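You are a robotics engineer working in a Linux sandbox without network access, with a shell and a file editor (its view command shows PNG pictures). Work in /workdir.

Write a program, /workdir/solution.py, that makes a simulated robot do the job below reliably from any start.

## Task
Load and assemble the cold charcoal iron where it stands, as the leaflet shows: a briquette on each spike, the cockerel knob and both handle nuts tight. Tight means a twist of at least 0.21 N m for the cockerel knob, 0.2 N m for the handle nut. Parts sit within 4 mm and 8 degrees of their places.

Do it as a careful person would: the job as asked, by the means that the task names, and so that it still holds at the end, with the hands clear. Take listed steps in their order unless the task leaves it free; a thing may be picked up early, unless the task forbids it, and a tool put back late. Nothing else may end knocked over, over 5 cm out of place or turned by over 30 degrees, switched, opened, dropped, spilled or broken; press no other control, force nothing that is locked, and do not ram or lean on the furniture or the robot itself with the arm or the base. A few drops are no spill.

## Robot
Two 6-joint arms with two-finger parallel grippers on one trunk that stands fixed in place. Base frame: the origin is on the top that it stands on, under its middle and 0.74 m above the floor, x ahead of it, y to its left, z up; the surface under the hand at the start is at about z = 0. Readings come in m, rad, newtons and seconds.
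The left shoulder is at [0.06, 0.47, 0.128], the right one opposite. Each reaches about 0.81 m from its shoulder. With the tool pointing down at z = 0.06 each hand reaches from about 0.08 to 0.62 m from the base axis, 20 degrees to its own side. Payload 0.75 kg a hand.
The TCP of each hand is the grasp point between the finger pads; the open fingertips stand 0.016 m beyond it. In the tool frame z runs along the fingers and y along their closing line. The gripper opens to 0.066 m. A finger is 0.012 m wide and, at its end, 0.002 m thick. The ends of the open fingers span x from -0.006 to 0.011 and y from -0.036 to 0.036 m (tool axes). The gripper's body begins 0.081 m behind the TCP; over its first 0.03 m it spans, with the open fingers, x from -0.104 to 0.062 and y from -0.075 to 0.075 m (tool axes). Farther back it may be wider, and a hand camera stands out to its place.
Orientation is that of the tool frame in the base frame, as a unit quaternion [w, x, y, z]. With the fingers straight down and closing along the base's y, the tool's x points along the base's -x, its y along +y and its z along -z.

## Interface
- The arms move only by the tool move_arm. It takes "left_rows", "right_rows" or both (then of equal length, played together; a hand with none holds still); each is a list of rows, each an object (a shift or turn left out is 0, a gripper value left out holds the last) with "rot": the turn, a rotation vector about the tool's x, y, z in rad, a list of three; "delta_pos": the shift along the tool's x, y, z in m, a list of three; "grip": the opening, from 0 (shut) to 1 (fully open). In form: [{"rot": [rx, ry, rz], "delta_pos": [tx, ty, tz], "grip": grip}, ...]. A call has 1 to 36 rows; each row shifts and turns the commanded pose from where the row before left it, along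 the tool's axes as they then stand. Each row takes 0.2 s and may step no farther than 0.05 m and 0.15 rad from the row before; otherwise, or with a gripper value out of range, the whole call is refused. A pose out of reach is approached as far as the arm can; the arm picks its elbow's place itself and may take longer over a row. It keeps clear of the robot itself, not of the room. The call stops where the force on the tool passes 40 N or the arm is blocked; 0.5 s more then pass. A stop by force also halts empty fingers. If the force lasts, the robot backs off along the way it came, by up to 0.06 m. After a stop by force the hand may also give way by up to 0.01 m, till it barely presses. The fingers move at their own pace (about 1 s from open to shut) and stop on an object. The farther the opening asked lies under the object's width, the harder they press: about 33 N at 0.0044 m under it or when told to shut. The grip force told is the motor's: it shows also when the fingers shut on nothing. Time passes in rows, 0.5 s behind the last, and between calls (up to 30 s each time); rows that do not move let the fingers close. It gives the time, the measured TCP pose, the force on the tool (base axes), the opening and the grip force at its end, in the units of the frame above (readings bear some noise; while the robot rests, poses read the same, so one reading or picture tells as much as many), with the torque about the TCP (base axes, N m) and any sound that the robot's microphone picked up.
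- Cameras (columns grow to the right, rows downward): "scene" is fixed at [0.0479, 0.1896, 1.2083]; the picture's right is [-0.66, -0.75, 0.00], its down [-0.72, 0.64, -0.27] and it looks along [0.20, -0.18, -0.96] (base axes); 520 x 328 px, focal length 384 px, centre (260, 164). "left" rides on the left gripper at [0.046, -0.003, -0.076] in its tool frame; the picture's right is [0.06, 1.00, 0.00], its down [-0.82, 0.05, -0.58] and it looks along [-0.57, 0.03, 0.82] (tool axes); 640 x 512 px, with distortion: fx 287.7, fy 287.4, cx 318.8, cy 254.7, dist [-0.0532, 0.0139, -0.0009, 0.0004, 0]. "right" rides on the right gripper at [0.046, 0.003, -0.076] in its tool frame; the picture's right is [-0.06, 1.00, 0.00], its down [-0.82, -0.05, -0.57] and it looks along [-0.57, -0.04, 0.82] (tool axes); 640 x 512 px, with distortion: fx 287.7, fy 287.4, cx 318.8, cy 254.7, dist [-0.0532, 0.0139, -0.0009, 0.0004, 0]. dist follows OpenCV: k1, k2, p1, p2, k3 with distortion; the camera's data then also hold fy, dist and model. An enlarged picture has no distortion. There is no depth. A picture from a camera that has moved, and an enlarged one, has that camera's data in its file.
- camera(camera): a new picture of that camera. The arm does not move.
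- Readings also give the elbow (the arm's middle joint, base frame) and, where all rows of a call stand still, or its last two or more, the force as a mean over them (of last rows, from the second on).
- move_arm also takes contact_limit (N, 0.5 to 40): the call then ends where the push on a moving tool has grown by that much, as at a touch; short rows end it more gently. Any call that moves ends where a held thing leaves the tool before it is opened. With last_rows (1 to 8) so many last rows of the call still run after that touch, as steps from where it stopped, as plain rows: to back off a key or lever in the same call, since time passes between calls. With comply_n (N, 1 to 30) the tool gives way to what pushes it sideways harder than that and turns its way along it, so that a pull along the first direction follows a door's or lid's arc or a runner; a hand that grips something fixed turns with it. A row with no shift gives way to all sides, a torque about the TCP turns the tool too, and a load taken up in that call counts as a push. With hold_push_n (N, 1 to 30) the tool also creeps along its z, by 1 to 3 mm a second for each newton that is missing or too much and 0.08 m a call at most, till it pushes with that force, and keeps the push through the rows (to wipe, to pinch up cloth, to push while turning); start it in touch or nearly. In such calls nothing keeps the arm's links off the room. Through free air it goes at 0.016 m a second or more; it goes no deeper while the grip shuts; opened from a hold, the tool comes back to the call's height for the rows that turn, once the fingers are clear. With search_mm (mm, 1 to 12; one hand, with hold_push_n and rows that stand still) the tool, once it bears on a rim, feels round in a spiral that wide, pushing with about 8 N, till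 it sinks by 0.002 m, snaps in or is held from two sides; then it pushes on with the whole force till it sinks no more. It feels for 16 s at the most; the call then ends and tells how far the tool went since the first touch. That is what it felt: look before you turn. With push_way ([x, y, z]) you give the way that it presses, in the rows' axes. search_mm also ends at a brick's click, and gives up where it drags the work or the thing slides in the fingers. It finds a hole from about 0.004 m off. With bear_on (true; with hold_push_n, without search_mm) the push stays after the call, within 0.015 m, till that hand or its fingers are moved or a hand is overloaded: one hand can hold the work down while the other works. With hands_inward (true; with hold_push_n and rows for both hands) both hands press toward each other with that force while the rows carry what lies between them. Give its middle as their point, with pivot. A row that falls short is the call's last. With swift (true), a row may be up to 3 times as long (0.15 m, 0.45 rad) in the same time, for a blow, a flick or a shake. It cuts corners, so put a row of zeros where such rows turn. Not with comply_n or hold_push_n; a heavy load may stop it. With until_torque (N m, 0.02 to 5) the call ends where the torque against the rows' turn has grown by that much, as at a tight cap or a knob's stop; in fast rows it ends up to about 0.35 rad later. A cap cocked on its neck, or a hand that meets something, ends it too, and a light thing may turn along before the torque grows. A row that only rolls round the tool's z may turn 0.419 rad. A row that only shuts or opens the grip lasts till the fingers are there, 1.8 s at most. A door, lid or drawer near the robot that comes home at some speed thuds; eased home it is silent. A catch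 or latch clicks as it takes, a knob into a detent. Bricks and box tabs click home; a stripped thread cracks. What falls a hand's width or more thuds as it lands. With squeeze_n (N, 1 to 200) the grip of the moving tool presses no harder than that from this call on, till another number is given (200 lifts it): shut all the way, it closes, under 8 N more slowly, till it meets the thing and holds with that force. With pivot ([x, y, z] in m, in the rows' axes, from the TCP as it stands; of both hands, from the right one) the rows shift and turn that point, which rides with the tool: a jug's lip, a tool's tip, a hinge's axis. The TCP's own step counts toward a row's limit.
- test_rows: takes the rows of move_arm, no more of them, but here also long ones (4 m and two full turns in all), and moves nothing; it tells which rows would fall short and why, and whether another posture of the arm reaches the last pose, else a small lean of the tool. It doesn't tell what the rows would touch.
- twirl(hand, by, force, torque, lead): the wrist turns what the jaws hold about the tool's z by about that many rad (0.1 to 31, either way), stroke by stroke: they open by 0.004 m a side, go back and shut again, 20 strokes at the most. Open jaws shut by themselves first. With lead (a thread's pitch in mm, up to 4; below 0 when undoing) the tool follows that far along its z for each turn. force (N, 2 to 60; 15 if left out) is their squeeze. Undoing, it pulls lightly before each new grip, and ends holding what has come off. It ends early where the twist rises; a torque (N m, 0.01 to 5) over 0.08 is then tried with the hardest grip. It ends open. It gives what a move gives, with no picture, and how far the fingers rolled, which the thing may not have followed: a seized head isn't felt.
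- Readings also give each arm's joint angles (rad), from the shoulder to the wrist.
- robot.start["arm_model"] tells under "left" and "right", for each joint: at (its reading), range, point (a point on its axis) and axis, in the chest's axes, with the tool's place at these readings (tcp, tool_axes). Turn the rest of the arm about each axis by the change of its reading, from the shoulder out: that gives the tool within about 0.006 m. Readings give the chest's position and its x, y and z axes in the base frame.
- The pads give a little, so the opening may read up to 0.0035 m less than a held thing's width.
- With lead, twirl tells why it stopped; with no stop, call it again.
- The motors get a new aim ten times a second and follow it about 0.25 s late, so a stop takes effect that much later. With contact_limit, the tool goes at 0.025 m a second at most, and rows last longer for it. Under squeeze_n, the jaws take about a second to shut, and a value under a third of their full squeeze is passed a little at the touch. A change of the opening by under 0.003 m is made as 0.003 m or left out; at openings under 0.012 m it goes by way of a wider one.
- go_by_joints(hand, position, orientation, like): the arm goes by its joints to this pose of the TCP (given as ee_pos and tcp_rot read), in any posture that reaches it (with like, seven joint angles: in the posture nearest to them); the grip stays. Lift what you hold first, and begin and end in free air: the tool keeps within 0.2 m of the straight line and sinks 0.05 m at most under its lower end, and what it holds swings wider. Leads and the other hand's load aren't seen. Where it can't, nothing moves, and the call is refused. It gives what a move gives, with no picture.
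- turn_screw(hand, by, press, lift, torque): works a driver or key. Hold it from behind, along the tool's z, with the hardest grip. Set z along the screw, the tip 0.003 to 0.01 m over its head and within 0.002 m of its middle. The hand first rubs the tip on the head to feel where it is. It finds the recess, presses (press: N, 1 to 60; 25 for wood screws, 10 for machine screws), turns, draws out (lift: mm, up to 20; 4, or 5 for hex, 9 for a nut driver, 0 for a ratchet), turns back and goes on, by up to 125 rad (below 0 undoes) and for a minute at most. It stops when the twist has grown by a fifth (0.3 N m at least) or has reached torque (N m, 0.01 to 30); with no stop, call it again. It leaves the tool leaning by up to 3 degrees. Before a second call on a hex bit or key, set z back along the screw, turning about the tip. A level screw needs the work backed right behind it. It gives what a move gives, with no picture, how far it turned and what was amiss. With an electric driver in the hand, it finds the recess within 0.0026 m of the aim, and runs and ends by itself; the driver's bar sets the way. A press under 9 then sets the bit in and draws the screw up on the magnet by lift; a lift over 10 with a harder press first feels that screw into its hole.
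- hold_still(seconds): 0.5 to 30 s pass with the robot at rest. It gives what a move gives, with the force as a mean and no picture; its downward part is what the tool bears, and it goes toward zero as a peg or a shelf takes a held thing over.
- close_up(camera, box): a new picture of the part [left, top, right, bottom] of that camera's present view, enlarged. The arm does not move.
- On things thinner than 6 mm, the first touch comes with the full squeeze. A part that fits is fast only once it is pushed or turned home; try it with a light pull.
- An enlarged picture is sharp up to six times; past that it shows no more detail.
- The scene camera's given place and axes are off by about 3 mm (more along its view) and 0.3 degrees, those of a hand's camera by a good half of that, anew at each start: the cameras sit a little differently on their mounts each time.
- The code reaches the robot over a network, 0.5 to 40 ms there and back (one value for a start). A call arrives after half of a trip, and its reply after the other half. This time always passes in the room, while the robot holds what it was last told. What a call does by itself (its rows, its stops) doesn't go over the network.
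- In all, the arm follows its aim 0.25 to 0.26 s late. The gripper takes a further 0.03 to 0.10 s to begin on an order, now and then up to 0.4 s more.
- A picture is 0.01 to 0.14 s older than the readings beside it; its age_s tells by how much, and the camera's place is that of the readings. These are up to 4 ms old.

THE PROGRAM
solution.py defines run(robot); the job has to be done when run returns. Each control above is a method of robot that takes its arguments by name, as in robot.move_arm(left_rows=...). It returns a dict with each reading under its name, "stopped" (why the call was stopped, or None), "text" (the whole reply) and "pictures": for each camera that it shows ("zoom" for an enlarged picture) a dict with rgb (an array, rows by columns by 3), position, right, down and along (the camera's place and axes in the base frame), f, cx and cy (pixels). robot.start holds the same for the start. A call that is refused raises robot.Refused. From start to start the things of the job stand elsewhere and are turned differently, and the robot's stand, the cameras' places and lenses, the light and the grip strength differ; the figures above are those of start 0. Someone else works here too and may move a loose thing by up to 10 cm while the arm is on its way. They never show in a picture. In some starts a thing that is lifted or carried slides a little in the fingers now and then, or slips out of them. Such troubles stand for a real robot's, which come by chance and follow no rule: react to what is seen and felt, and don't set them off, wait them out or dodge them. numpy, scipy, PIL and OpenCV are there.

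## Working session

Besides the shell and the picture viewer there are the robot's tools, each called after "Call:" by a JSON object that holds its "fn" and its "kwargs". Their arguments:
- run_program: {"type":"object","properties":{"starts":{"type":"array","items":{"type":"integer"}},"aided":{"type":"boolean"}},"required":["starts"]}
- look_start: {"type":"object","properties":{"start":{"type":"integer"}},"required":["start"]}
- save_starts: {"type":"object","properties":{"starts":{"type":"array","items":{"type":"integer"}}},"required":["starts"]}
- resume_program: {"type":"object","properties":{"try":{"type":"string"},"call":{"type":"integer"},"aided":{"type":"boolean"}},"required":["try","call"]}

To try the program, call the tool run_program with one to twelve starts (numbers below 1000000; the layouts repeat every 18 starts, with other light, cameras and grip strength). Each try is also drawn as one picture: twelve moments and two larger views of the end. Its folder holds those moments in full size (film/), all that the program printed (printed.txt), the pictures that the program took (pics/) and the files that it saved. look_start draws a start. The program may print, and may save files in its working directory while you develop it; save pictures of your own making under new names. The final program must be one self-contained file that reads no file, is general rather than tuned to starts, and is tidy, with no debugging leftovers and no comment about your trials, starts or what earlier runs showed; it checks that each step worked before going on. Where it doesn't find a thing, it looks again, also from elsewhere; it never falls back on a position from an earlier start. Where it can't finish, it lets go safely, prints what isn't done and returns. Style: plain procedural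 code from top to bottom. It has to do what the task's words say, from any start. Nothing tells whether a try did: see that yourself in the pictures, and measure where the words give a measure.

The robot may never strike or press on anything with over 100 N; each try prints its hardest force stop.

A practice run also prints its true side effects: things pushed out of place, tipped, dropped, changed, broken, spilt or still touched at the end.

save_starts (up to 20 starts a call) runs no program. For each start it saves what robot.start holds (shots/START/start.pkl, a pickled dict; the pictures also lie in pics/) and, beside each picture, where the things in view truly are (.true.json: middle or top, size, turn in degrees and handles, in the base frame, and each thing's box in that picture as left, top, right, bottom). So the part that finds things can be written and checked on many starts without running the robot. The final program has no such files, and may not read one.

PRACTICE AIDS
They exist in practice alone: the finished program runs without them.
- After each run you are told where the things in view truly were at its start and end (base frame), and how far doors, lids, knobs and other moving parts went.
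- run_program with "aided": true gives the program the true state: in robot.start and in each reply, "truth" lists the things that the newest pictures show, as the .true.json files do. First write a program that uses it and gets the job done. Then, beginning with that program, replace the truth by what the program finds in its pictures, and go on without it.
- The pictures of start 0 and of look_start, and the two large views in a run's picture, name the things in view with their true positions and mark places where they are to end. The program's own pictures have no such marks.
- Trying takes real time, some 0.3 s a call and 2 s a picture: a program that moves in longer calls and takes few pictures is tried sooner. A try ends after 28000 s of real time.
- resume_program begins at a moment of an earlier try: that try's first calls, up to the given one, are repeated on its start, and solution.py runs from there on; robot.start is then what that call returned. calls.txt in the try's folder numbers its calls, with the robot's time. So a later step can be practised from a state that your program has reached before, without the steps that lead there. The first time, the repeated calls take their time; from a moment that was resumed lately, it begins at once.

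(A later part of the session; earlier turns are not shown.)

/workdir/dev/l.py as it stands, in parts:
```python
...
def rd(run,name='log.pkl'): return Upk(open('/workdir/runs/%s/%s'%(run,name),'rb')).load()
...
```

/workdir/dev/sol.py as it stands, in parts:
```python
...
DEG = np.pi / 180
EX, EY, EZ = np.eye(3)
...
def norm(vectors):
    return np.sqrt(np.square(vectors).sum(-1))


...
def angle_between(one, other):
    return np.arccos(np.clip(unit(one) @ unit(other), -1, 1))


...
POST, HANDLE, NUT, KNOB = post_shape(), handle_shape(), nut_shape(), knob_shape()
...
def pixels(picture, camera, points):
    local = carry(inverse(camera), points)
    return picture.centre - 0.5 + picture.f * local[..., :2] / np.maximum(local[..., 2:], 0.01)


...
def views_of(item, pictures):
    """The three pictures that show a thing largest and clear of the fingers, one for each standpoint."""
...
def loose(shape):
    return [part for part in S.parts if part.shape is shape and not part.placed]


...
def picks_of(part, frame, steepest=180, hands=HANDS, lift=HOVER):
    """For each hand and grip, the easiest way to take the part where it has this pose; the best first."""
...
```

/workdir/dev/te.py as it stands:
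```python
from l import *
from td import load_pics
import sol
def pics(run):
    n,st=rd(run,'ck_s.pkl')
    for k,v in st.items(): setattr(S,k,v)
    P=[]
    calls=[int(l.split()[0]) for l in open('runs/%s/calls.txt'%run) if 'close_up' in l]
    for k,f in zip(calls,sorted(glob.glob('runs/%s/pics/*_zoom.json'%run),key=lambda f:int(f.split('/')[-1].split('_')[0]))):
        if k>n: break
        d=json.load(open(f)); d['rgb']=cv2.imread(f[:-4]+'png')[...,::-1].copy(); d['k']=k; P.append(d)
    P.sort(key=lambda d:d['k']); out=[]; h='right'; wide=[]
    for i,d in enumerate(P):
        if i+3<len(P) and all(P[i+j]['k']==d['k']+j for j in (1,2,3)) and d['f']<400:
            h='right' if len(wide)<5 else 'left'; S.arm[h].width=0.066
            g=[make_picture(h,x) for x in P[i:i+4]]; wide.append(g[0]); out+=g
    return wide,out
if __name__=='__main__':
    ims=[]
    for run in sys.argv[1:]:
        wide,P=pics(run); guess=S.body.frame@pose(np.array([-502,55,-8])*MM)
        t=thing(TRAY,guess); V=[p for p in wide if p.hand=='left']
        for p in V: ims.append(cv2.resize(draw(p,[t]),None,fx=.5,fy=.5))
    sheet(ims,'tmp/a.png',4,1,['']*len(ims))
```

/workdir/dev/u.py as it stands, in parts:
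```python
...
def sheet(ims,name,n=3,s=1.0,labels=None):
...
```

```bash
cd /workdir && cat src/20_shapes.py; cat dev/xlib.py dev/xf.py dev/xs.py
```

```text
# ---------------------------------------------------------------- shapes (their measures are in mm)

SMOOTH, SHARP, DARK_INSIDE = range(3)  # kinds of edges


def prism(outline, low, high):
    return np.array([(x, y, z) for x, y in outline for z in (low, high)], float)


def block(xs, ys, zs):
    return prism([(x, y) for x in xs for y in ys], *zs)


def circle(radius, centre=(0, 0), corners=24):
    angles = 2 * np.pi * (np.arange(corners) + 0.5) / corners
    return np.c_[np.cos(angles), np.sin(angles)] * radius * 2 / (1 + np.cos(np.pi / corners)) + centre


def turned(profile, centre=(0, 0), corners=24):
    """A convex turned piece from its (radius, height) pairs."""
    return np.vstack([np.c_[circle(radius, centre, corners), np.full(corners, z)] for radius, z in profile])


def edge_samples(start, end, normal, other_normal, kind, spacing):
    """Rows of: point, direction, the normals of both faces, length, kind."""
    count = max(1, round(norm(end - start) / spacing))
    points = start + np.outer((np.arange(count) + 0.5) / count, end - start)
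    rest = np.r_[unit(end - start), normal, other_normal, norm(end - start) / count * MM, kind]
    return np.c_[points * MM, np.tile(rest, (count, 1))]


def hull_edges(points, spacing):
    hull, rows = ConvexHull(points), []
    normals = hull.equations[:, :3]
    for face, corners in enumerate(hull.simplices):
        for corner, other in enumerate(hull.neighbors[face]):
            flatness = normals[face] @ normals[other]
            if other > face and flatness < 1 - 1e-7:
                start, end = points[np.delete(corners, corner)]
                rows.append(edge_samples(start, end, normals[face], normals[other], SHARP if flatness < 0.77 else SMOOTH, spacing))
    return np.vstack(rows)


def rim(outline, height, facing=1, kind=DARK_INSIDE):
    """The edge of an opening in a level face; the outline runs anticlockwise."""
    points = np.c_[outline, np.full(len(outline), height)][::facing]
    return np.vstack([edge_samples(start, end, EZ * facing, EZ * facing, kind, 2.5)
                      for start, end in zip(points, np.roll(points, -1, axis=0))])


def convex(points):
    """A convex piece as the planes of its faces, more planes that bound its sharp corners, and a ball around it."""
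    planes = ConvexHull(points).equations
    planes = planes[np.unique(planes[:, :3].round(4), axis=0, return_index=True)[1]]
    ways = np.vstack([np.c_[unit(circle(1, corners=12)), np.zeros(12)], EZ, -EZ])
    bounds = np.vstack([planes] + [np.c_[ways, -(points @ ways.T).max(0)]] * (len(planes) < 16))
    middle = (points.min(0) + points.max(0)) / 2
    return Record(planes=planes * [1, 1, 1, MM], bounds=bounds * [1, 1, 1, MM], middle=middle * MM,
                  radius=norm(points - middle).max() * MM, corners=points * MM)


def depth_outside(piece, points):
    return (points @ piece.bounds[:, :3].T + piece.bounds[:, 3]).max(-1)


def make_shape(name, colour, solids, rims=(), pieces=None, spacing=1.5):
    """The solids and rims give the edges; the pieces (by default the solids) hide and block things."""
    hulls, edges = [convex(points) for points in solids], list(rims)
    for points, hull in zip(solids, hulls):
        samples = hull_edges(points, spacing)
        for other in hulls:
            samples = samples if other is hull else samples[depth_outside(other, samples[:, :3]) > 0.05 * MM]
        edges.append(samples)
    corners, edges = np.vstack(solids) * MM, np.vstack(edges)
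    skin = np.vstack([corners, edges[:, :3]])
    return Record(name=name, colour=colour, pieces=[convex(points) for points in pieces] if pieces else hulls,
                  corners=corners, radius=norm(corners).max(), edges=edges,
                  middle=(corners.max(0) + corners.min(0)) / 2, half_size=np.ptp(corners, axis=0) / 2,
                  skin=skin[np.unique((skin / (2 * spacing * MM)).round(), axis=0, return_index=True)[1]])


def sole(heel, half_width, nose, nose_half_width):
    """An outline like the iron's. In all of its parts x runs from the lid's knob towards the tip."""
    along = np.linspace(0, 1, 11)
    side = np.c_[np.r_[heel, 25 + (nose - 25) * along],
                 np.r_[half_width, half_width - (half_width - nose_half_width) * along ** 2]]
    return np.vstack([side * [1, -1], side[::-1]])


def pin(centre, radius, low, high, chamfer=1.3):
    return turned([(radius, low), (radius, high - chamfer), (radius - 0.9 * chamfer, high)], centre, 16)


OUTLINE = sole(-95, 54, 132, 3)
RIM_HEIGHT, FLOOR_HEIGHT, GRATE_TOP, LID_TOP, BOARD_HEIGHT = 66, 12, 9, 3, 8
PINS, STUD, RODS = [(-87, -30), (-87, 30)], (108, 0), [(-58, 0), (58, 0)]
SPIKES, GRATE_KNOB = [(x, y) for x in (-53.5, -11.5, 30.5) for y in (-23, 23)], (9.5, 0)


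def body_shape():
    cavity = sole(-79, 48.9, 95, 27)
    pins = [pin(centre, 3.5, RIM_HEIGHT, 77) for centre in PINS] + [pin(STUD, 2.95, RIM_HEIGHT, 81)]
    walls = [prism([OUTLINE[k - 1], OUTLINE[k], cavity[k - 1], cavity[k]], 0, RIM_HEIGHT) for k in range(len(cavity))]
    shape = make_shape("body", "brass", [prism(OUTLINE, 0, RIM_HEIGHT)] + pins, [rim(cavity, RIM_HEIGHT)],
                       walls + pins + [prism(OUTLINE, 0, FLOOR_HEIGHT)], 3)
    shape.edges = shape.edges[shape.edges[:, 2] > 4 * MM]
    return shape


def grate_shape():
    plate = prism(sole(-77.5, 47.1, 81.5, 32.5), 6, GRATE_TOP)
    spikes = [pin(centre, 3, GRATE_TOP, 28, 2) for centre in SPIKES]
    knob = [turned([(4, GRATE_TOP), (4, 33)], GRATE_KNOB), turned([(4, 33), (7, 34), (7, 48.6), (5.7, 50)], GRATE_KNOB)]
    holes = [(x, y) for x in (-68.5, -32.5, 9.5) for y in (-34, -12, 12, 34)] + [(51.5, -12), (51.5, 12)]
    return make_shape("grate", "black", [plate, turned([(2, 0), (2, 6)], corners=4)] + spikes + knob,
                      [rim(circle(4.4, centre, 12), GRATE_TOP, kind=SHARP) for centre in holes], spacing=2.5)


def lid_shape():
    rods = [pin(centre, 4, LID_TOP, 95) for centre in RODS]
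    holes = [circle(4.5, centre) for centre in PINS] + [circle(4.1, STUD)]
    return make_shape("lid", "brass", [prism(OUTLINE, 0, LID_TOP), turned([(10, 9), (10, 21), (8, 23)])] + rods,
                      [rim(hole, LID_TOP, kind=SHARP) for hole in holes], spacing=3)


def briquette_shape():
    corners = [(14.2 * np.sin(k * 60 * DEG), 14.2 * np.cos(k * 60 * DEG)) for k in range(6)]
    return make_shape("briquette", "black", [prism(corners, -21, 21)], [rim(circle(4.5), 21 * up, up) for up in (1, -1)])


def post_shape():
    flanges = [turned([(11, 27.5 * up), (11, 24 * up), (10.6, 23.1 * up), (7.5, 20.5 * up)]) for up in (1, -1)]
    shaft = [turned([(7.5, -20.5), (7.5, 20.5)]), turned([(7.5, -7.4), (8.4, -4.4), (8.4, 4.4), (7.5, 7.4)])]
    return make_shape("post", "brass", flanges + shaft, [rim(circle(5.5), 27.5 * up, up, SHARP) for up in (1, -1)])


def handle_shape():
    ends = [block((44 * way, 72 * way), (-13, 13), (-10, 10)) for way in (1, -1)]
    grip = turned([(11.6, -44), (13.5, -25), (13.9, 0), (13.5, 25), (11.6, 44)])[:, ::-1] * [1, 1, 0.72]
    return make_shape("handle", "wood", ends + [grip],
                      [rim(circle(5, centre), 10 * up, up) for centre in RODS for up in (1, -1)], spacing=2)


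def nut_shape():
    return make_shape("nut", "brass", [turned([(13.05, -2.4), (13.05, 7.2), (12.45, 8)]), turned([(9, -8), (9, -2.4)])],
                      [rim(circle(4.55), 8 * up, up) for up in (1, -1)])


def knob_shape():
    base = turned([(12.2, -8), (12.9, -7), (12.9, 7.8), (11.4, 9.4)])
    outlines = [[(-3.6, 9.4), (3.7, 9.4), (2.6, 13.5), (-2.4, 13.5)],
                [(-2.4, 13.5), (2.6, 13.5), (9.2, 17.9), (10.7, 23.8), (-3.5, 23.8), (-12.6, 21.7), (-8.8, 16.2)],
                [(-12.6, 21.7), (-3.5, 23.8), (-6, 30.8), (-11, 33.9), (-13.8, 30)],
                [(3.3, 23.8), (10.7, 23.8), (11.2, 30), (11, 35.7), (6.8, 35.7)], [(11.2, 29.8), (14.1, 30.7), (11.1, 33)]]
    cockerel = [prism(outline, -2.6, 2.6)[:, [0, 2, 1]] for outline in outlines]
    return make_shape("knob", "brass", [base] + cockerel, [rim(circle(4.3), -8, -1, SHARP)])


def finger_shape():
    blade = np.vstack([block((-5.5, 7.5), (0, 2), (16, 16)), block((-31, 24), (3, 22), (-50, -50))])
    return make_shape("finger", None, [blade, block((-31, 28), (3, 30), (-81, -50))])


def palm_shape():
    camera = prism([(63, -64), (29, -88), (42, -107), (76, -83)], -22, 22)[:, [0, 2, 1]]
    return make_shape("palm", None, [block((-32, 40), (-75, 75), (-111, -81)), block((-104, -32), (-28, 28), (-140, -81)),
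                                     block((-35, 35), (-45, 45), (-235, -111)), camera], spacing=4)


def board_shape():
    pegs = [pin(centre, 3.5, 0, 14) for centre in ((5, 95), (65, 95))]
    return make_shape("board", None, [block((-380, 380), (-150, 150), (-BOARD_HEIGHT, 0))] + pegs, spacing=5)


def leaflet_shape():
    return make_shape("leaflet", None, [prism([(0, 0), (193, 0), (96, 265)], -210, 210)[:, [2, 0, 1]]], spacing=5)


def tray_shape():
    corners = [turned([(25, 60), (12, 0)], (x, y), 12) for x in (-84, 84) for y in (-120, 120)]
    return make_shape("tray", None, [np.vstack(corners)], spacing=5)


def trunk_shape():
    mast = [turned([(55, 0), (55, 700)], corners=12)]
    seats = [turned(profile, (50, y), 12) for y in (-470, 470) for profile in ([(110, 0), (110, 30)], [(75, 0), (75, 170)])]
    return make_shape("trunk", None, mast + seats, spacing=8)


BODY, GRATE, LID, BRIQUETTE = body_shape(), grate_shape(), lid_shape(), briquette_shape()
POST, HANDLE, NUT, KNOB = post_shape(), handle_shape(), nut_shape(), knob_shape()
FINGER, PALM, TRUNK = finger_shape(), palm_shape(), trunk_shape()
BOARD, LEAFLET, TRAY = board_shape(), leaflet_shape(), tray_shape()


def thing(shape, frame):
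    return Record(shape=shape, frame=frame)


def fingers(tool, width):
    return [thing(FINGER, tool @ np.diag([1.0, way, 1, 1]) @ pose(EY * width / 2)) for way in (1, -1)]


def gap(movers, others, enough=40 * MM):
    """The least distance between two lists of things (a little under the true one, at most enough)."""
    places = np.array([other.frame[:3, 3] for other in others]).reshape(-1, 3)
    radii = np.array([other.shape.radius for other in others])
    for mover in movers:
        for index in np.flatnonzero(norm(places - mover.frame[:3, 3]) < mover.shape.radius + radii + enough):
            for one, two in ((mover, others[index]), (others[index], mover)):
                points = carry(inverse(two.frame) @ one.frame, one.shape.skin)
                points = points[(np.abs(points - two.shape.middle) < two.shape.half_size + max(enough, 0)).all(1)]
                for piece in two.shape.pieces if len(points) else ():
                    enough = min(enough, depth_outside(piece, points).min())
        enough = min(enough, lowest(mover))
    return enough


def lowest(item):
    return (item.shape.corners @ item.frame[2, :3]).min() + item.frame[2, 3]


import pickle, time, os
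np.set_printoptions(precision=1, suppress=True, linewidth=200)
LOG=[]; CALLS=[0]; TAG=['']
SHAPES={s.name:s for s in (BODY,GRATE,LID,BRIQUETTE,POST,HANDLE,NUT,KNOB,BOARD,LEAFLET,TRAY,TRUNK,FINGER,PALM)}
class Pk(pickle.Pickler):
    def persistent_id(self,o):
        if type(o) is Record and SHAPES.get(getattr(o,'name',None)) is o: return o.name
class Upk(pickle.Unpickler):
    def persistent_load(self,n): return SHAPES[n]
def dump():
    with open('log.pkl','wb') as f: Pk(f).dump(LOG)
def DEBUG(*a): pass
def dm(c): return np.r_[c[:3]*1000,c[3:]/DEG]
def say(*a): print('[%d]'%CALLS[0],*a)
def detail(*a):
    with open('detail.txt','a') as f: print('[%d]'%CALLS[0],*a,file=f)
def NOTE(kind,*a):
    if kind in('inspect','load','guide','placed'):
        t,seen,prior,p=a; hand=p.hand
        ok,jp=cv2.imencode('.jpg',p.image,[1,93])
        tool=true_tool(hand,p.joints); ref=inverse(tool) if kind=='load' else ORIGIN
        skip=[getattr(t,'part',t)]; ld=S.arm[hand].load
        oth=[thing(o.shape,ref@o.frame) for o in in_view(*skip,ld and ld.part)]+([thing(ld.shape,tool@ld.frame)] if ld and kind=='guide' else [])
        LOG.append(dict(tag=kind,call=CALLS[0],picture=Record(**{**vars(p),'image':jp}),camera=ref@camera_of(p),mount=camera_on(hand,ORIGIN),seen=thing(t.shape,seen.frame),prior=prior,support=seen.support,others=oth))
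        detail(kind,t.shape.name,dm(change_to(prior,seen.frame)),'sup %.2f len %.0f'%(seen.support,seen.length*1000))
    elif kind=='move':
        m=a[0]; detail('MOVE',m.part.shape.name,m.hand,'pitch',m.grip.pitch,'cost %.1f'%m.cost,(m.part.frame[:3,3]*1000).round(),'tilt %.0f'%(angle_between(m.part.frame[:3,2],EZ)/DEG),'FINAL' if m.final else '-> %s tilt %.0f'%((m.goal[:2,3]*1000).round(),angle_between(m.goal[:3,2],EZ)/DEG))
    else:
        detail(kind,*[dm(x) if getattr(x,'shape',0)==(6,) else x*1000 if isinstance(x,np.ndarray) else round(x*1000,1) if isinstance(x,float) else x.shape.name if isinstance(x,Record) else x for x in a])
class Proxy:
    def __init__(s,r): s._r=r; s.start=r.start; s.Refused=r.Refused
    def __getattr__(s,n):
        def call(*a,**k):
            CALLS[0]+=1; r=getattr(s._r,n)(*a,**k)
            if r.get('stopped'): detail('STOPPED',n,r['stopped'])
            if n=='twirl': detail('twirl',k,r['text'][:r['text'].find('left_ee_pos')][-400:])
            if r.get('sound'): detail('SOUND',r['sound'])
            return r
        return call
def save(name):
    with open('ck_%s.pkl'%name,'wb') as f: Pk(f).dump((CALLS[0],{k:v for k,v in vars(S).items() if k!='robot'}))
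    detail('checkpoint',name)
def resume(robot,path):
    CALLS[0],st=Upk(open(path,'rb')).load()
    for k,v in st.items(): setattr(S,k,v)
    S.robot=Proxy(robot)
_follow=follow
def follow(hand,path,touching=False,**k):
    arm=S.arm[hand]; a=arm.joints.copy(); l=arm.lead.copy(); r=_follow(hand,path,touching,**k)
    LOG.append(dict(tag='follow',call=CALLS[0],hand=hand,start=a,lead=l,path=np.array(path),end=arm.joints.copy(),touching=touching,load=arm.load and arm.load.shape.name,stopped=r['stopped'],force=r[hand+'_wrist_force'],torque=r[hand+'_wrist_torque'],width=arm.width))
    return r
_run=run; T0=[0]
def SAVE(step): save([s is step for s in S.steps].index(True))
_survey=survey
def survey():
    _survey(); save('s'); detail('missing',[(s.name,missing(s)) for s,_ in STOCK if missing(s)])
_pf=pictures_from
def pictures_from(hand,tool):
    P=_pf(hand,tool)
    for p in P: LOG.append(dict(tag='view',call=CALLS[0],picture=Record(**{**vars(p),'image':cv2.imencode('.jpg',p.image,[1,93])[1]})))
    return P
_la=look_again
def look_again(place):
    save('l%d'%CALLS[0]); detail('look again at',None if place is None else place*1000); _la(place)
def run(robot):
    t=time.time()
    try: _run(Proxy(robot))
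    finally: dump(); detail('real %.0f s, cpu %.0f s'%(time.time()-t,time.process_time()))
RNG=[None]; PLAN={}; DUE=[None]
_do=do_step
def do_step(step):
    if RNG[0] is None: RNG[0]=np.random.default_rng(int(S.robot.start['pictures']['scene']['rgb'].sum()))
    p={'briquette':0.15,'post':0.35,'nut':0.35}.get(step.shape.name,0.45)
    DUE[0]=RNG[0].choice(['shift','drop','iron'],p=[.33,.55,.12]) if RNG[0].random()<p else None
    if DUE[0]=='iron':
        a=RNG[0].uniform(0,6.28); d=RNG[0].uniform(.02,.06); c=S.body.frame[:3,3]; yaw=RNG[0].uniform(-15,15)
        ch=pose(c+d*np.array([np.cos(a),np.sin(a),0]))@spin(EZ,yaw*DEG)@pose(-c)
        if gap([thing(BODY,ch@S.body.frame)],[p for p in S.parts if not p.placed])>3*MM:
            move_iron(ch); say('INJECT iron',step.name,round(d*1000),round(yaw)); detail('INJECT iron')
        DUE[0]=None
    _do(step)
_nm=next_move
def next_move(step):
    m=_nm(step)
    if DUE[0]=='shift':
        DUE[0]=None; p=m.part; true=p.frame
        for _ in range(30):
            a=RNG[0].uniform(0,6.28); d=RNG[0].uniform(.015,.1); yaw=RNG[0].uniform(-40,40)
            pl=true[:3,3]+d*np.array([np.cos(a),np.sin(a),0]); t=resting(p.shape,pl,turn(EZ*yaw*DEG)@at_ease(thing(p.shape,true)))
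            if pl[0]<.5 and gap([t],in_view(p))>15*MM:
                p.frame=t.frame; say('INJECT shift',step.name,round(d*1000),round(yaw)); detail('INJECT shift',true[:3,3]*1000)
                return _nm(step)
    return m
_travel=travel
def travel(hand,target,width=None):
    arm=S.arm[hand]
    if DUE[0]=='drop' and arm.load:
        DUE[0]=None; h=RNG[0].uniform(0,.1); rise(hand,h+.002); w=arm.width
        say('INJECT drop',arm.load.shape.name,(tool_now(hand)[:3,3]*1000).round()); detail('INJECT drop')
        set_grip(hand,w+.008); follow(hand,[arm.joints],rest=4); set_grip(hand,0)
        raise Trouble('left the tool')
    return _travel(hand,target,width)
```

```bash
cd /workdir && export OMP_NUM_THREADS=1 OPENBLAS_NUM_THREADS=1 && cat dev/l.py | head -50; cat dev/t31.py; for k in 1 9 6; do echo == $k; grep -vE "load|entry|turns|inspect" runs/032_start$k/detail.txt | tail -32 | cut -c1-170 | head -14; done
```

```text
"""l.py run [first_call last_call] [kinds]: sheet of the logged fits"""
from v import *
SHAPES={s.name:s for s in (BODY,GRATE,LID,BRIQUETTE,POST,HANDLE,NUT,KNOB,BOARD,LEAFLET,TRAY,TRUNK,FINGER,PALM)}
class Upk(pickle.Unpickler):
    def persistent_load(self,n): return SHAPES[n]
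def rd(run,name='log.pkl'): return Upk(open('/workdir/runs/%s/%s'%(run,name),'rb')).load()
def unpack(e):
    p=Record(**vars(e['picture'])); p.image=cv2.imdecode(p.image,1)
    if not hasattr(S,'arm'): S.arm={}
    S.arm[p.hand]=Record(mount=e['mount'],errors=np.zeros(18)); return p
if __name__=='__main__':
    L=rd(sys.argv[1]); a,b=int(sys.argv[2]),int(sys.argv[3]); kinds=sys.argv[4].split(',') if len(sys.argv)>4 else ('inspect','load','guide','placed')
    ims=[];labs=[]
    for e in L:
        if e['tag'] in kinds and a<=e['call']<=b:
            p=unpack(e)
            try: im=found_draw(p,e['seen'],e['camera'],e['others'],0.55,2000)
            except Exception as x: im=cv2.resize(p.image,None,fx=.55,fy=.55)
            ims.append(im); labs.append('%d %s %.2f'%(e['call'],e['tag'],e['support']))
    sheet(ims[:16],'tmp/a.png',min(4,len(ims)),1,labs)
from te import *
def sim(run):
    wide,P=pics(run); S.parts=[]; S.fixtures=S.fixtures[:2]
    S.board=find_fixture(BOARD,(10,35,0),wide); find_fixture(LEAFLET,(10,215,-8),wide); find_fixture(TRAY,(-500,55,-8),wide)
    for ls in (.84,.77): detect(P,ls)
    S.steps=make_steps(); out=[]; t0=time.time()
    for step in S.steps:
        for n in range(6):
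            try: m=next_move(step)
            except Trouble as e: out.append('FAIL %s %s'%(step.name,e)); print(run,out); return
            if m.final:
                m.part.frame=m.goal; m.part.placed=True; step.part=m.part; out.append('%s:%s%d(%.0f)'%(step.name[:2],m.hand[0],m.grip.pitch,m.cost)); break
            m.part.frame=resting(m.part.shape,m.goal[:3,3],at_ease(thing(m.part.shape,m.goal))).frame; out.append('*%s%d'%(m.hand[0],m.grip.pitch)+('@%d,%d'%tuple(m.goal[:2,3]*1000) if m.goal[1,3]>.15 else ''))
    print(run[4:],' '.join(out),'%.0fs'%(time.time()-t0),flush=True)
for k in sys.argv[1:]: sim(k)
== 1
[635] down nut [ 2.  -0.2  0.3  0.1 -0.3 -0.5]
[637] MOVE nut left pitch 0 cost 2.7 [182. 100.   8.] tilt 0 FINAL
[649] grip nut [ 0.4 -1.3  0.9] [-1.4 -0.1 -1.   0.5 -0.7 -0.1] 25.0
[653] guide lid [-0.2  1.4  0.3 -0.  -0.  -0.1] sup 0.93 len 365
[737] STOPPED move_arm stopped in row 21 (left hand): the torque grew by the amount asked; the commanded pose is now the measured one
[764] tighten [0.0, 0.26, 0.19, 0.17, 0.21, 0.14, 0.17, 0.03, 0.14, 0.15, 0.17, 0.23, 0.27, 0.31, 0.26, 0.32, 0.31] [ 0.7 -0.5 -0.1] 32.6
[767] checkpoint 12
[767] MOVE nut right pitch 0 cost 1.8 [ 478. -390.   16.] tilt 1 FINAL
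[776] grip nut [-0.5  0.1  0.6] [ 0.4 -0.5 -0.6  0.5  0.  -0.2] 24.6
[779] INJECT drop
[782] TROUBLE left the tool
[784] checkpoint l784
[784] look again at [ 478.5 -390.9  154.2]
[794] looked 0 []
== 9
[786] down nut [ 0.7  0.5  0.   0.2 -0.4  0.3]
[788] MOVE nut left pitch 0 cost 2.6 [261. 141.  16.] tilt 0 FINAL
[796] grip nut [0.2 0.2 0.8] [ 0.1  0.  -0.8 -0.1  0.3 -0.2] 24.8
[800] guide lid [-0.4  0.7  0.8 -0.1 -0.  -0.2] sup 0.95 len 361
[882] STOPPED move_arm stopped in row 15 (left hand): the torque grew by the amount asked; the commanded pose is now the measured one
[911] tighten [0.0, 0.15, 0.2, 0.19, 0.24, 0.23, 0.16, 0.18, 0.11, 0.09, 0.1, 0.06, 0.05, 0.11, 0.16, 0.17, 0.2, 0.23, 0.28, 0.29, 0.32] [ 1.  -0.5 -0.4] 32.7
[914] checkpoint 12
[914] MOVE nut right pitch 0 cost 1.7 [ 371. -287.   16.] tilt 2 FINAL
[924] grip nut [-0.8 -1.   1. ] [ 1.1 -0.6 -1.   0.1  0.4  0. ] 24.9
[927] INJECT drop
[930] TROUBLE left the tool
[932] checkpoint l932
[932] look again at [ 370.4 -286.6   99.2]
[942] looked 0 []
== 6
[261] review briquette 6 [ 0.5 -1.6 -0.1] 0.96 323.5
[261] MOVE lid left pitch 25 cost 2.6 [421. 200.   8.] tilt 0 FINAL
[271] grip lid [0.6 0.4 0.7] [ 0.8 -0.3 -0.4  0.2 -0.2  0.6] 19.6
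[275] guide body [ 0.3  0.1  0.2 -0.  -0.   0. ] sup 0.99 len 390
[283] seat lid [-0.1 -0.5 -0.4  0.1 -0.4  0.1]
[287] placed lid [ 0.  -0.  -0.1  0.1 -0.   0.1] sup 0.98 len 581
[287] checkpoint 7
[287] MOVE knob right pitch 110 cost 10.0 [ 496. -127.   23.] tilt 110 -> [ 300. -360.] tilt 110
[299] grip knob [ 0.2 -0.9  1.7] [ 0.3 -0.8 -1.7 -0.3  0.3  0. ] 25.2
[302] INJECT drop
[305] TROUBLE left the tool
[307] checkpoint l307
[307] look again at [ 489.7 -126.    90.5]
[317] looked 0 []
```

```bash
cd /workdir && export OMP_NUM_THREADS=1 OPENBLAS_NUM_THREADS=1 && cat dev/v.py | head -60; cat > dev/t40.py <<'EOF'
from l import *
def load(run,name):
    c,st=rd(run,name)
    for k,v in st.items(): setattr(S,k,v)
ims=[];labs=[]
for run,ck,kind,c0,c1 in (('032_start1','ck_l794.pkl',NUT,784,794),('032_start9','ck_l942.pkl',NUT,932,942),('032_start6','ck_l317.pkl',KNOB,307,317)):
    load(run,ck)
    for p in loose(kind):
        print(run,(p.frame[:3,3]*1000).round(),'tilt %.0f'%(angle_between(p.frame[:3,2],EZ)/DEG),p.frame[:3,2].round(2),'sup %.2f'%p.support, 'picks',len(picks_of(p,p.frame)))
        P=[]
        for e in rd(run):
            if e['tag']=='view' and c0<=e['call']<=c1:
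                q=Record(**vars(e['picture'])); q.image=cv2.imdecode(q.image,1); P.append(q)
        for q,cam in views_of(p,P)[:2]:
            c=pixels(q,cam,p.frame[None,:3,3])[0].astype(int); r=int(q.f*0.06/norm(cam[:3,3]-p.frame[:3,3]))
            im=q.image[max(c[1]-r,0):c[1]+r,max(c[0]-r,0):c[0]+r]
            ims.append(cv2.resize(im,(400,400))); labs.append(run)
sheet(ims,'tmp/a.png',3,1,labs)
EOF
python dev/t40.py
```

```text
import sys; sys.path.insert(0,'/workdir/dev')
import subprocess; subprocess.run('cd /workdir; cat src/*.py > dev/sol.py',shell=True)
import builtins; builtins.DEBUG=builtins.NOTE=lambda *a:None
from sol import *
import sol, pickle, json, glob, time
from u import load, sheet, plot
np.set_printoptions(precision=2,suppress=True,linewidth=200)
def setup(start):
    S0=pickle.load(open(f'/workdir/shots/{start%18}/start.pkl','rb'))
    S.arm={h:Record(errors=np.zeros(18),mount=inverse(read_pose(S0,h))@camera_pose(S0['pictures'][h]),width=0.066) for h in HANDS}
    return S0
def pic(e):
    if 'picture' in e: return e['picture']
    S.arm[e['hand']].width=e.get('width',0.066); d=e['pic']
    if 'dist' in d:
        K=np.array([[d['f'],0,d['cx']-.5],[0,d['fy'],d['cy']-.5],[0,0,1]]); K2=K.copy(); K2[1,1]=d['f']
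        d=dict(d,rgb=cv2.undistort(d['rgb'],K,np.array(d['dist']),None,K2))
    p=make_picture(e['hand'],d); return p
def draw(p,things,camera=None,s=1,others=(),gamma=1.0,im=None,col=(0,255,0),crop=False):
    camera=camera_of(p) if camera is None else camera
    if im is None: im=cv2.resize((255*(p.image/255.)**gamma).astype(np.uint8),None,fx=s,fy=s,interpolation=cv2.INTER_CUBIC)
    al=[]
    for t in things:
        P,A,Ln,_=visible_edges(t.shape,t.frame,p,camera,[o for o in list(things)+list(others) if o is not t])
        uv=(pixels(p,camera,P)+0.5)*s-0.5; al.append(uv)
        for u,v in uv: cv2.circle(im,(int(round(u*16)),int(round(v*16))),14,col,-1,cv2.LINE_AA,4)
    if crop and len(np.vstack(al)):
        al=np.vstack(al); a=np.maximum(al.min(0)-25,0).astype(int); b=(al.max(0)+25).astype(int); im=im[a[1]:b[1],a[0]:b[0]]
    return im
def show(fr): return '%s %s'%(fr[:3,3]*1000,Rotation.from_matrix(fr[:3,:3]).as_euler('ZYX',degrees=True))
def restore(path):
    L=pickle.load(open(path,'rb'))
    st=[e for e in L if e['tag']=='state'][-1]['state']
    for k,v in st.items(): setattr(S,k,v)
    canon(st)
    return L
def canon(st):
    sh={s.name:s for s in (BODY,GRATE,LID,BRIQUETTE,POST,HANDLE,NUT,KNOB,BOARD,LEAFLET,TRAY,TRUNK)}
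    for t in list(S.fixtures)+list(S.parts)+list(S.landmarks): t.shape=sh[t.shape.name]
def world(start):
    L=restore('runs/012_start%s/log.pkl'%start)
    st=pickle.load(open('tmp/world%s.pkl'%start,'rb'))
    for k,v in st.items(): setattr(S,k,v)
    canon(st); return L
def found_draw(p,t,camera=None,others=(),s=3,pad=12):
    camera=camera_of(p) if camera is None else camera
    P,A,Ln,K=visible_edges(t.shape,t.frame,p,camera,others)
    off,st,pix=measure_edges(p,camera,P,A,K,0.8*MM)
    f=np.minimum(2*(st*np.exp(-0.5*(off/max(0.24*MM,0.8*pix))**2)).sum(1),1)
    uv=pixels(p,camera,P); a=np.maximum(uv.min(0)-pad,0).astype(int); b=(uv.max(0)+pad).astype(int)
    s=s if s<20 else s/(b-a).max()
    im=cv2.resize(p.image[a[1]:b[1],a[0]:b[0]],None,fx=s,fy=s,interpolation=cv2.INTER_CUBIC)
    for (u,v),q in zip((uv-a+0.5)*s-0.5,f): cv2.circle(im,(int(u*16),int(v*16)),20,(0,255,0) if q>0.6 else (255,0,255),-1,cv2.LINE_AA,4)
    return im
032_start1 [ 475. -362.   15.] tilt 178 [-0.02 -0.03 -1.  ] sup 0.91 picks 0
032_start9 [ 386. -320.   12.] tilt 2 [-0.01  0.02  1.  ] sup 0.88 picks 0
032_start6 [528. -68.  12.] tilt 90 [-0.21  0.98  0.  ] sup 0.91 picks 0
```

View /workdir/tmp/a.png

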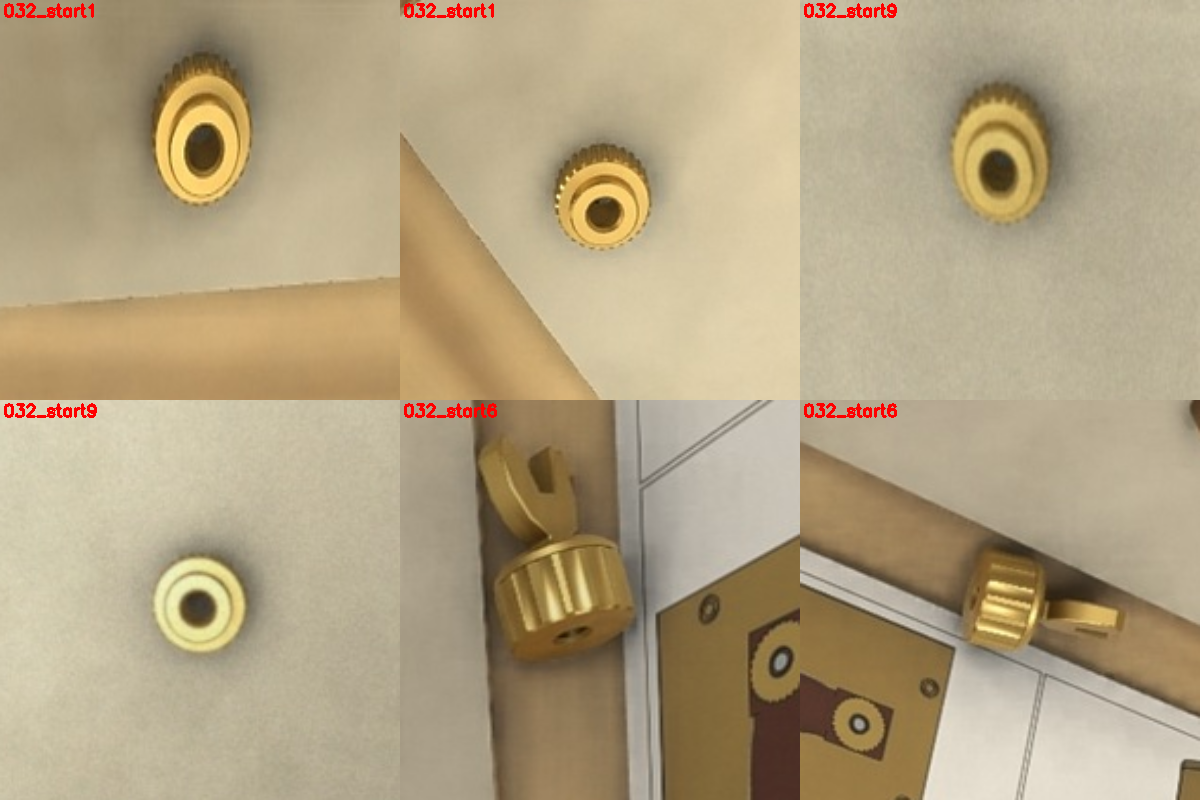

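```bash
cd /workdir && for d in runs/02[6-9]_start* runs/03[0-2]_start*; do f=$d/detail.txt; [ -f $f ] || continue; grep -n -B3 -E "STOPPED.*(left the tool|leaves|slip)|not in the fingers|sits oddly|slid too far" $f | grep -v "^--" | cut -c1-150 | sed "s|^|${d#runs/} |"; done | head -90
```

```text
028_start10 214-[729] inspect nut [-0.  -0.3 -0.   0.1 -0.1  3.3] sup 0.89 len 167
028_start10 215-[729] turns 6.35 1.1
028_start10 216-[749] tighten [0.0, 0.2, 0.17, 0.0, 0.02, -0.0, 0.02, 0.04, 0.11, 0.16, 0.18, 0.16, 0.2, 0.2, 0.21, 0.19, 0.21] [ 2.6  0.  -0.1] 32.9
028_start10 217:[750] STOPPED move_arm stopped in row 6 (left hand): the held thing left the tool; the commanded pose is now the measured one
028_start10 234-[837] inspect nut [ 0.2 -0.5 -0.   0.   0.1 -1.4] sup 0.94 len 196
028_start10 235-[837] turns 0.31 1.6
028_start10 236-[851] tighten [0.0, 0.21, 0.27, 0.24, 0.27, -0.05, 0.07, 0.04, 0.05, 0.1, 0.12, 0.1, 0.13] [ 2.6  0.6 -0. ] 32.9
028_start10 237:[852] STOPPED move_arm stopped in row 7 (left hand): the held thing left the tool; the commanded pose is now the measured one
028_start14 227-[859] inspect nut [-0.3  0.2 -0.5  0.  -0.   1. ] sup 0.95 len 210
028_start14 228-[859] turns 6.05 1.9
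028_start14 229-[872] tighten [0.0, 0.02, -0.03, -0.02, 0.03, 0.08, 0.1, 0.1, 0.11, 0.11, 0.12] [2.5 0.4 0.3] 23.1
028_start14 230:[873] STOPPED move_arm stopped in row 7 (right hand): the held thing left the tool; the commanded pose is now the measured one
028_start4 101-[323] inspect knob [ 0.1 -0.5 -0.2 -0.4  0.   0.5] sup 0.98 len 273
028_start4 102-[329] grip knob [-0.  -0.3 -0.7] [-0.3 -0.2  0.8  0.1 -0.  -0.1] 25.2
028_start4 103-[331] load knob [-0.8  0.1  0.2  0.9  4.5  1.1] sup 0.97 len 209
028_start4 104:[331] TROUBLE the knob has slid too far in the fingers
030_start21 16-[114] inspect briquette [ 0.7  0.4  1.5  0.1 -0.3 -0.1] sup 1.00 len 123
030_start21 17-[122] grip briquette [-0.4 -0.3 -0.8] [-0.5  0.5  0.9 -0.  -0.4 -0.4] 23.8
030_start21 18-[124] load briquette [ 0.5 -0.3  0.3 -0.   0.1  0. ] sup 0.96 len 86
030_start21 19:[125] STOPPED move_arm stopped in row 7 (right hand): the held thing left the tool; the commanded pose is now the measured one
031_start39 204-[752] grip nut [ 0.3 -0.5 -0.1] [ 0.1  0.7 -0.7  0.3  0.2 -0.3] 24.6
031_start39 205-[754] load nut [ 1.8 -0.2 -2.2  0.5  9.8  0.1] sup 0.97 len 116
031_start39 206-[756] load nut [ 0.3 -0.1 -0.4  0.4  0.3  0.1] sup 0.98 len 116
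031_start39 207:[756] TROUBLE the nut has slid too far in the fingers
031_start44 145-[511] inspect post [-0.5 -0.2 -0.  -0.   0.1 -0.4] sup 0.96 len 202
031_start44 146-[515] grip post [0.1 0.2 1.1] [ 0.6  0.4 -0.9  0.1 -0.   0. ] 20.6
031_start44 147-[517] load post [-0.4 -0.2 32.   0.2  0.3 -0.6] sup 0.96 len 202
031_start44 148:[518] STOPPED move_arm stopped in row 1 (right hand): the held thing left the tool; the commanded pose is now the measured one
031_start51 100-[293] MOVE knob right pitch -140 cost 10.9 [501. -46.  23.] tilt 126 -> [ 280. -380.] tilt 110
031_start51 101-[297] inspect knob [-0.6 -0.3  0.8  6.7  2.4 -4. ] sup 0.96 len 213
031_start51 102-[305] grip knob [ 0.7 -0.2  1.3] [-0.6 -5.   5.6  0.7  0.4  0.1] 8.9
031_start51 103:[306] TROUBLE the knob is not in the fingers
032_start15 98-[310] inspect lid [ 0.2  0.1 -0.1  0.   0.2 -0. ] sup 0.94 len 714
032_start15 99-[316] grip lid [0.2 1.  0.6] [ 0.6 -0.6 -0.4  0.3  0.2 -0.1] 19.4
032_start15 100-[318] load lid [-0.   0.   0.1  0.1  1.  -0.1] sup 0.99 len 547
032_start15 101:[319] STOPPED move_arm stopped in row 7 (left hand): the held thing left the tool; the commanded pose is now the measured one
032_start15 225-[776] MOVE nut right pitch 0 cost 1.9 [ 476. -404.   16.] tilt 1 FINAL
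032_start15 226-[779] inspect nut [-1.2  0.5  0.7  0.7  0.9 -0.6] sup 0.98 len 189
032_start15 227-[786] grip nut [0.5 0.3 0.9] [-0.5  0.1 -0.9  0.1 -0.1 -0.1] 24.8
032_start15 228:[787] STOPPED move_arm stopped in row 3 (right hand): the held thing left the tool; the commanded pose is now the measured one
032_start3 65-[234] inspect briquette [-0.3 -0.1  0.   0.   0.1 -0. ] sup 0.99 len 171
032_start3 66-[239] grip briquette [0.2 0.5 0.8] [ 0.5 -0.1 -0.8  0.2  0.1  0.3] 23.8
032_start3 67-[241] load briquette [ 0.3  0.2 27.1  1.4  8.   2.6] sup 0.96 len 172
032_start3 68:[242] STOPPED move_arm stopped in row 1 (right hand): the held thing left the tool; the commanded pose is now the measured one
032_start3 198-[700] inspect handle [-0.9 -0.  -0.5  0.2 -0.3 -0. ] sup 0.98 len 375
032_start3 199-[706] grip handle [-0.3  0.3  0.8] [-0.2  0.6 -0.8 -0.  -0.1  0.1] 25.7
032_start3 200-[708] load handle [ 0.2 -0.  -0.2  0.1 -0.1 -0.1] sup 0.97 len 289
032_start3 201:[709] STOPPED move_arm stopped in row 6 (right hand): the held thing left the tool; the commanded pose is now the measured one
032_start4 45-[195] MOVE briquette right pitch 6 cost 0.6 [ 503. -285.   29.] tilt 0 FINAL
032_start4 46-[198] inspect briquette [ 0.   0.2  0.9  0.1  0.2 -0.1] sup 1.00 len 164
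032_start4 47-[201] grip briquette [-0.6  0.4 -1.1] [ 0.2 -0.8  0.4 -0.1  0.2 -0.1] 24.0
032_start4 48:[202] STOPPED move_arm stopped in row 3 (right hand): the held thing left the tool; the commanded pose is now the measured one
032_start4 49-[202] TROUBLE stopped in row 3 (right hand): the held thing left the tool; the commanded pose is now the measured one
032_start4 50:[203] STOPPED move_arm stopped in row 1 (right hand): the held thing left the tool; the commanded pose is now the measured one
032_start4 225-[747] seat handle [-1.  -1.5 14.5  1.1 -0.7 -0.1]
032_start4 226-[748] load handle [ 0.1 -0.   0.1 -0.1  1.2 -0. ] sup 0.97 len 272
032_start4 227-[750] load handle [-1.6 -0.1  7.1  1.4  3.4  0. ] sup 0.96 len 299
032_start4 228:[751] STOPPED move_arm stopped in row 1 (right hand): the held thing left the tool; the commanded pose is now the measured one
032_start9 4-[88] inspect grate [-0.1  0.3  0.2  0.  -0.   0.1] sup 0.96 len 814
032_start9 5-[93] grip grate [-0.2 -0.6  0.6] [-0.3  0.  -0.5  0.1  0.1 -0. ] 13.3
032_start9 6-[95] load grate [-1.   0.4  0.4  0.1 -0.5  0.2] sup 0.98 len 593
032_start9 7:[96] STOPPED move_arm stopped in row 4 (left hand): the held thing left the tool; the commanded pose is now the measured one
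```

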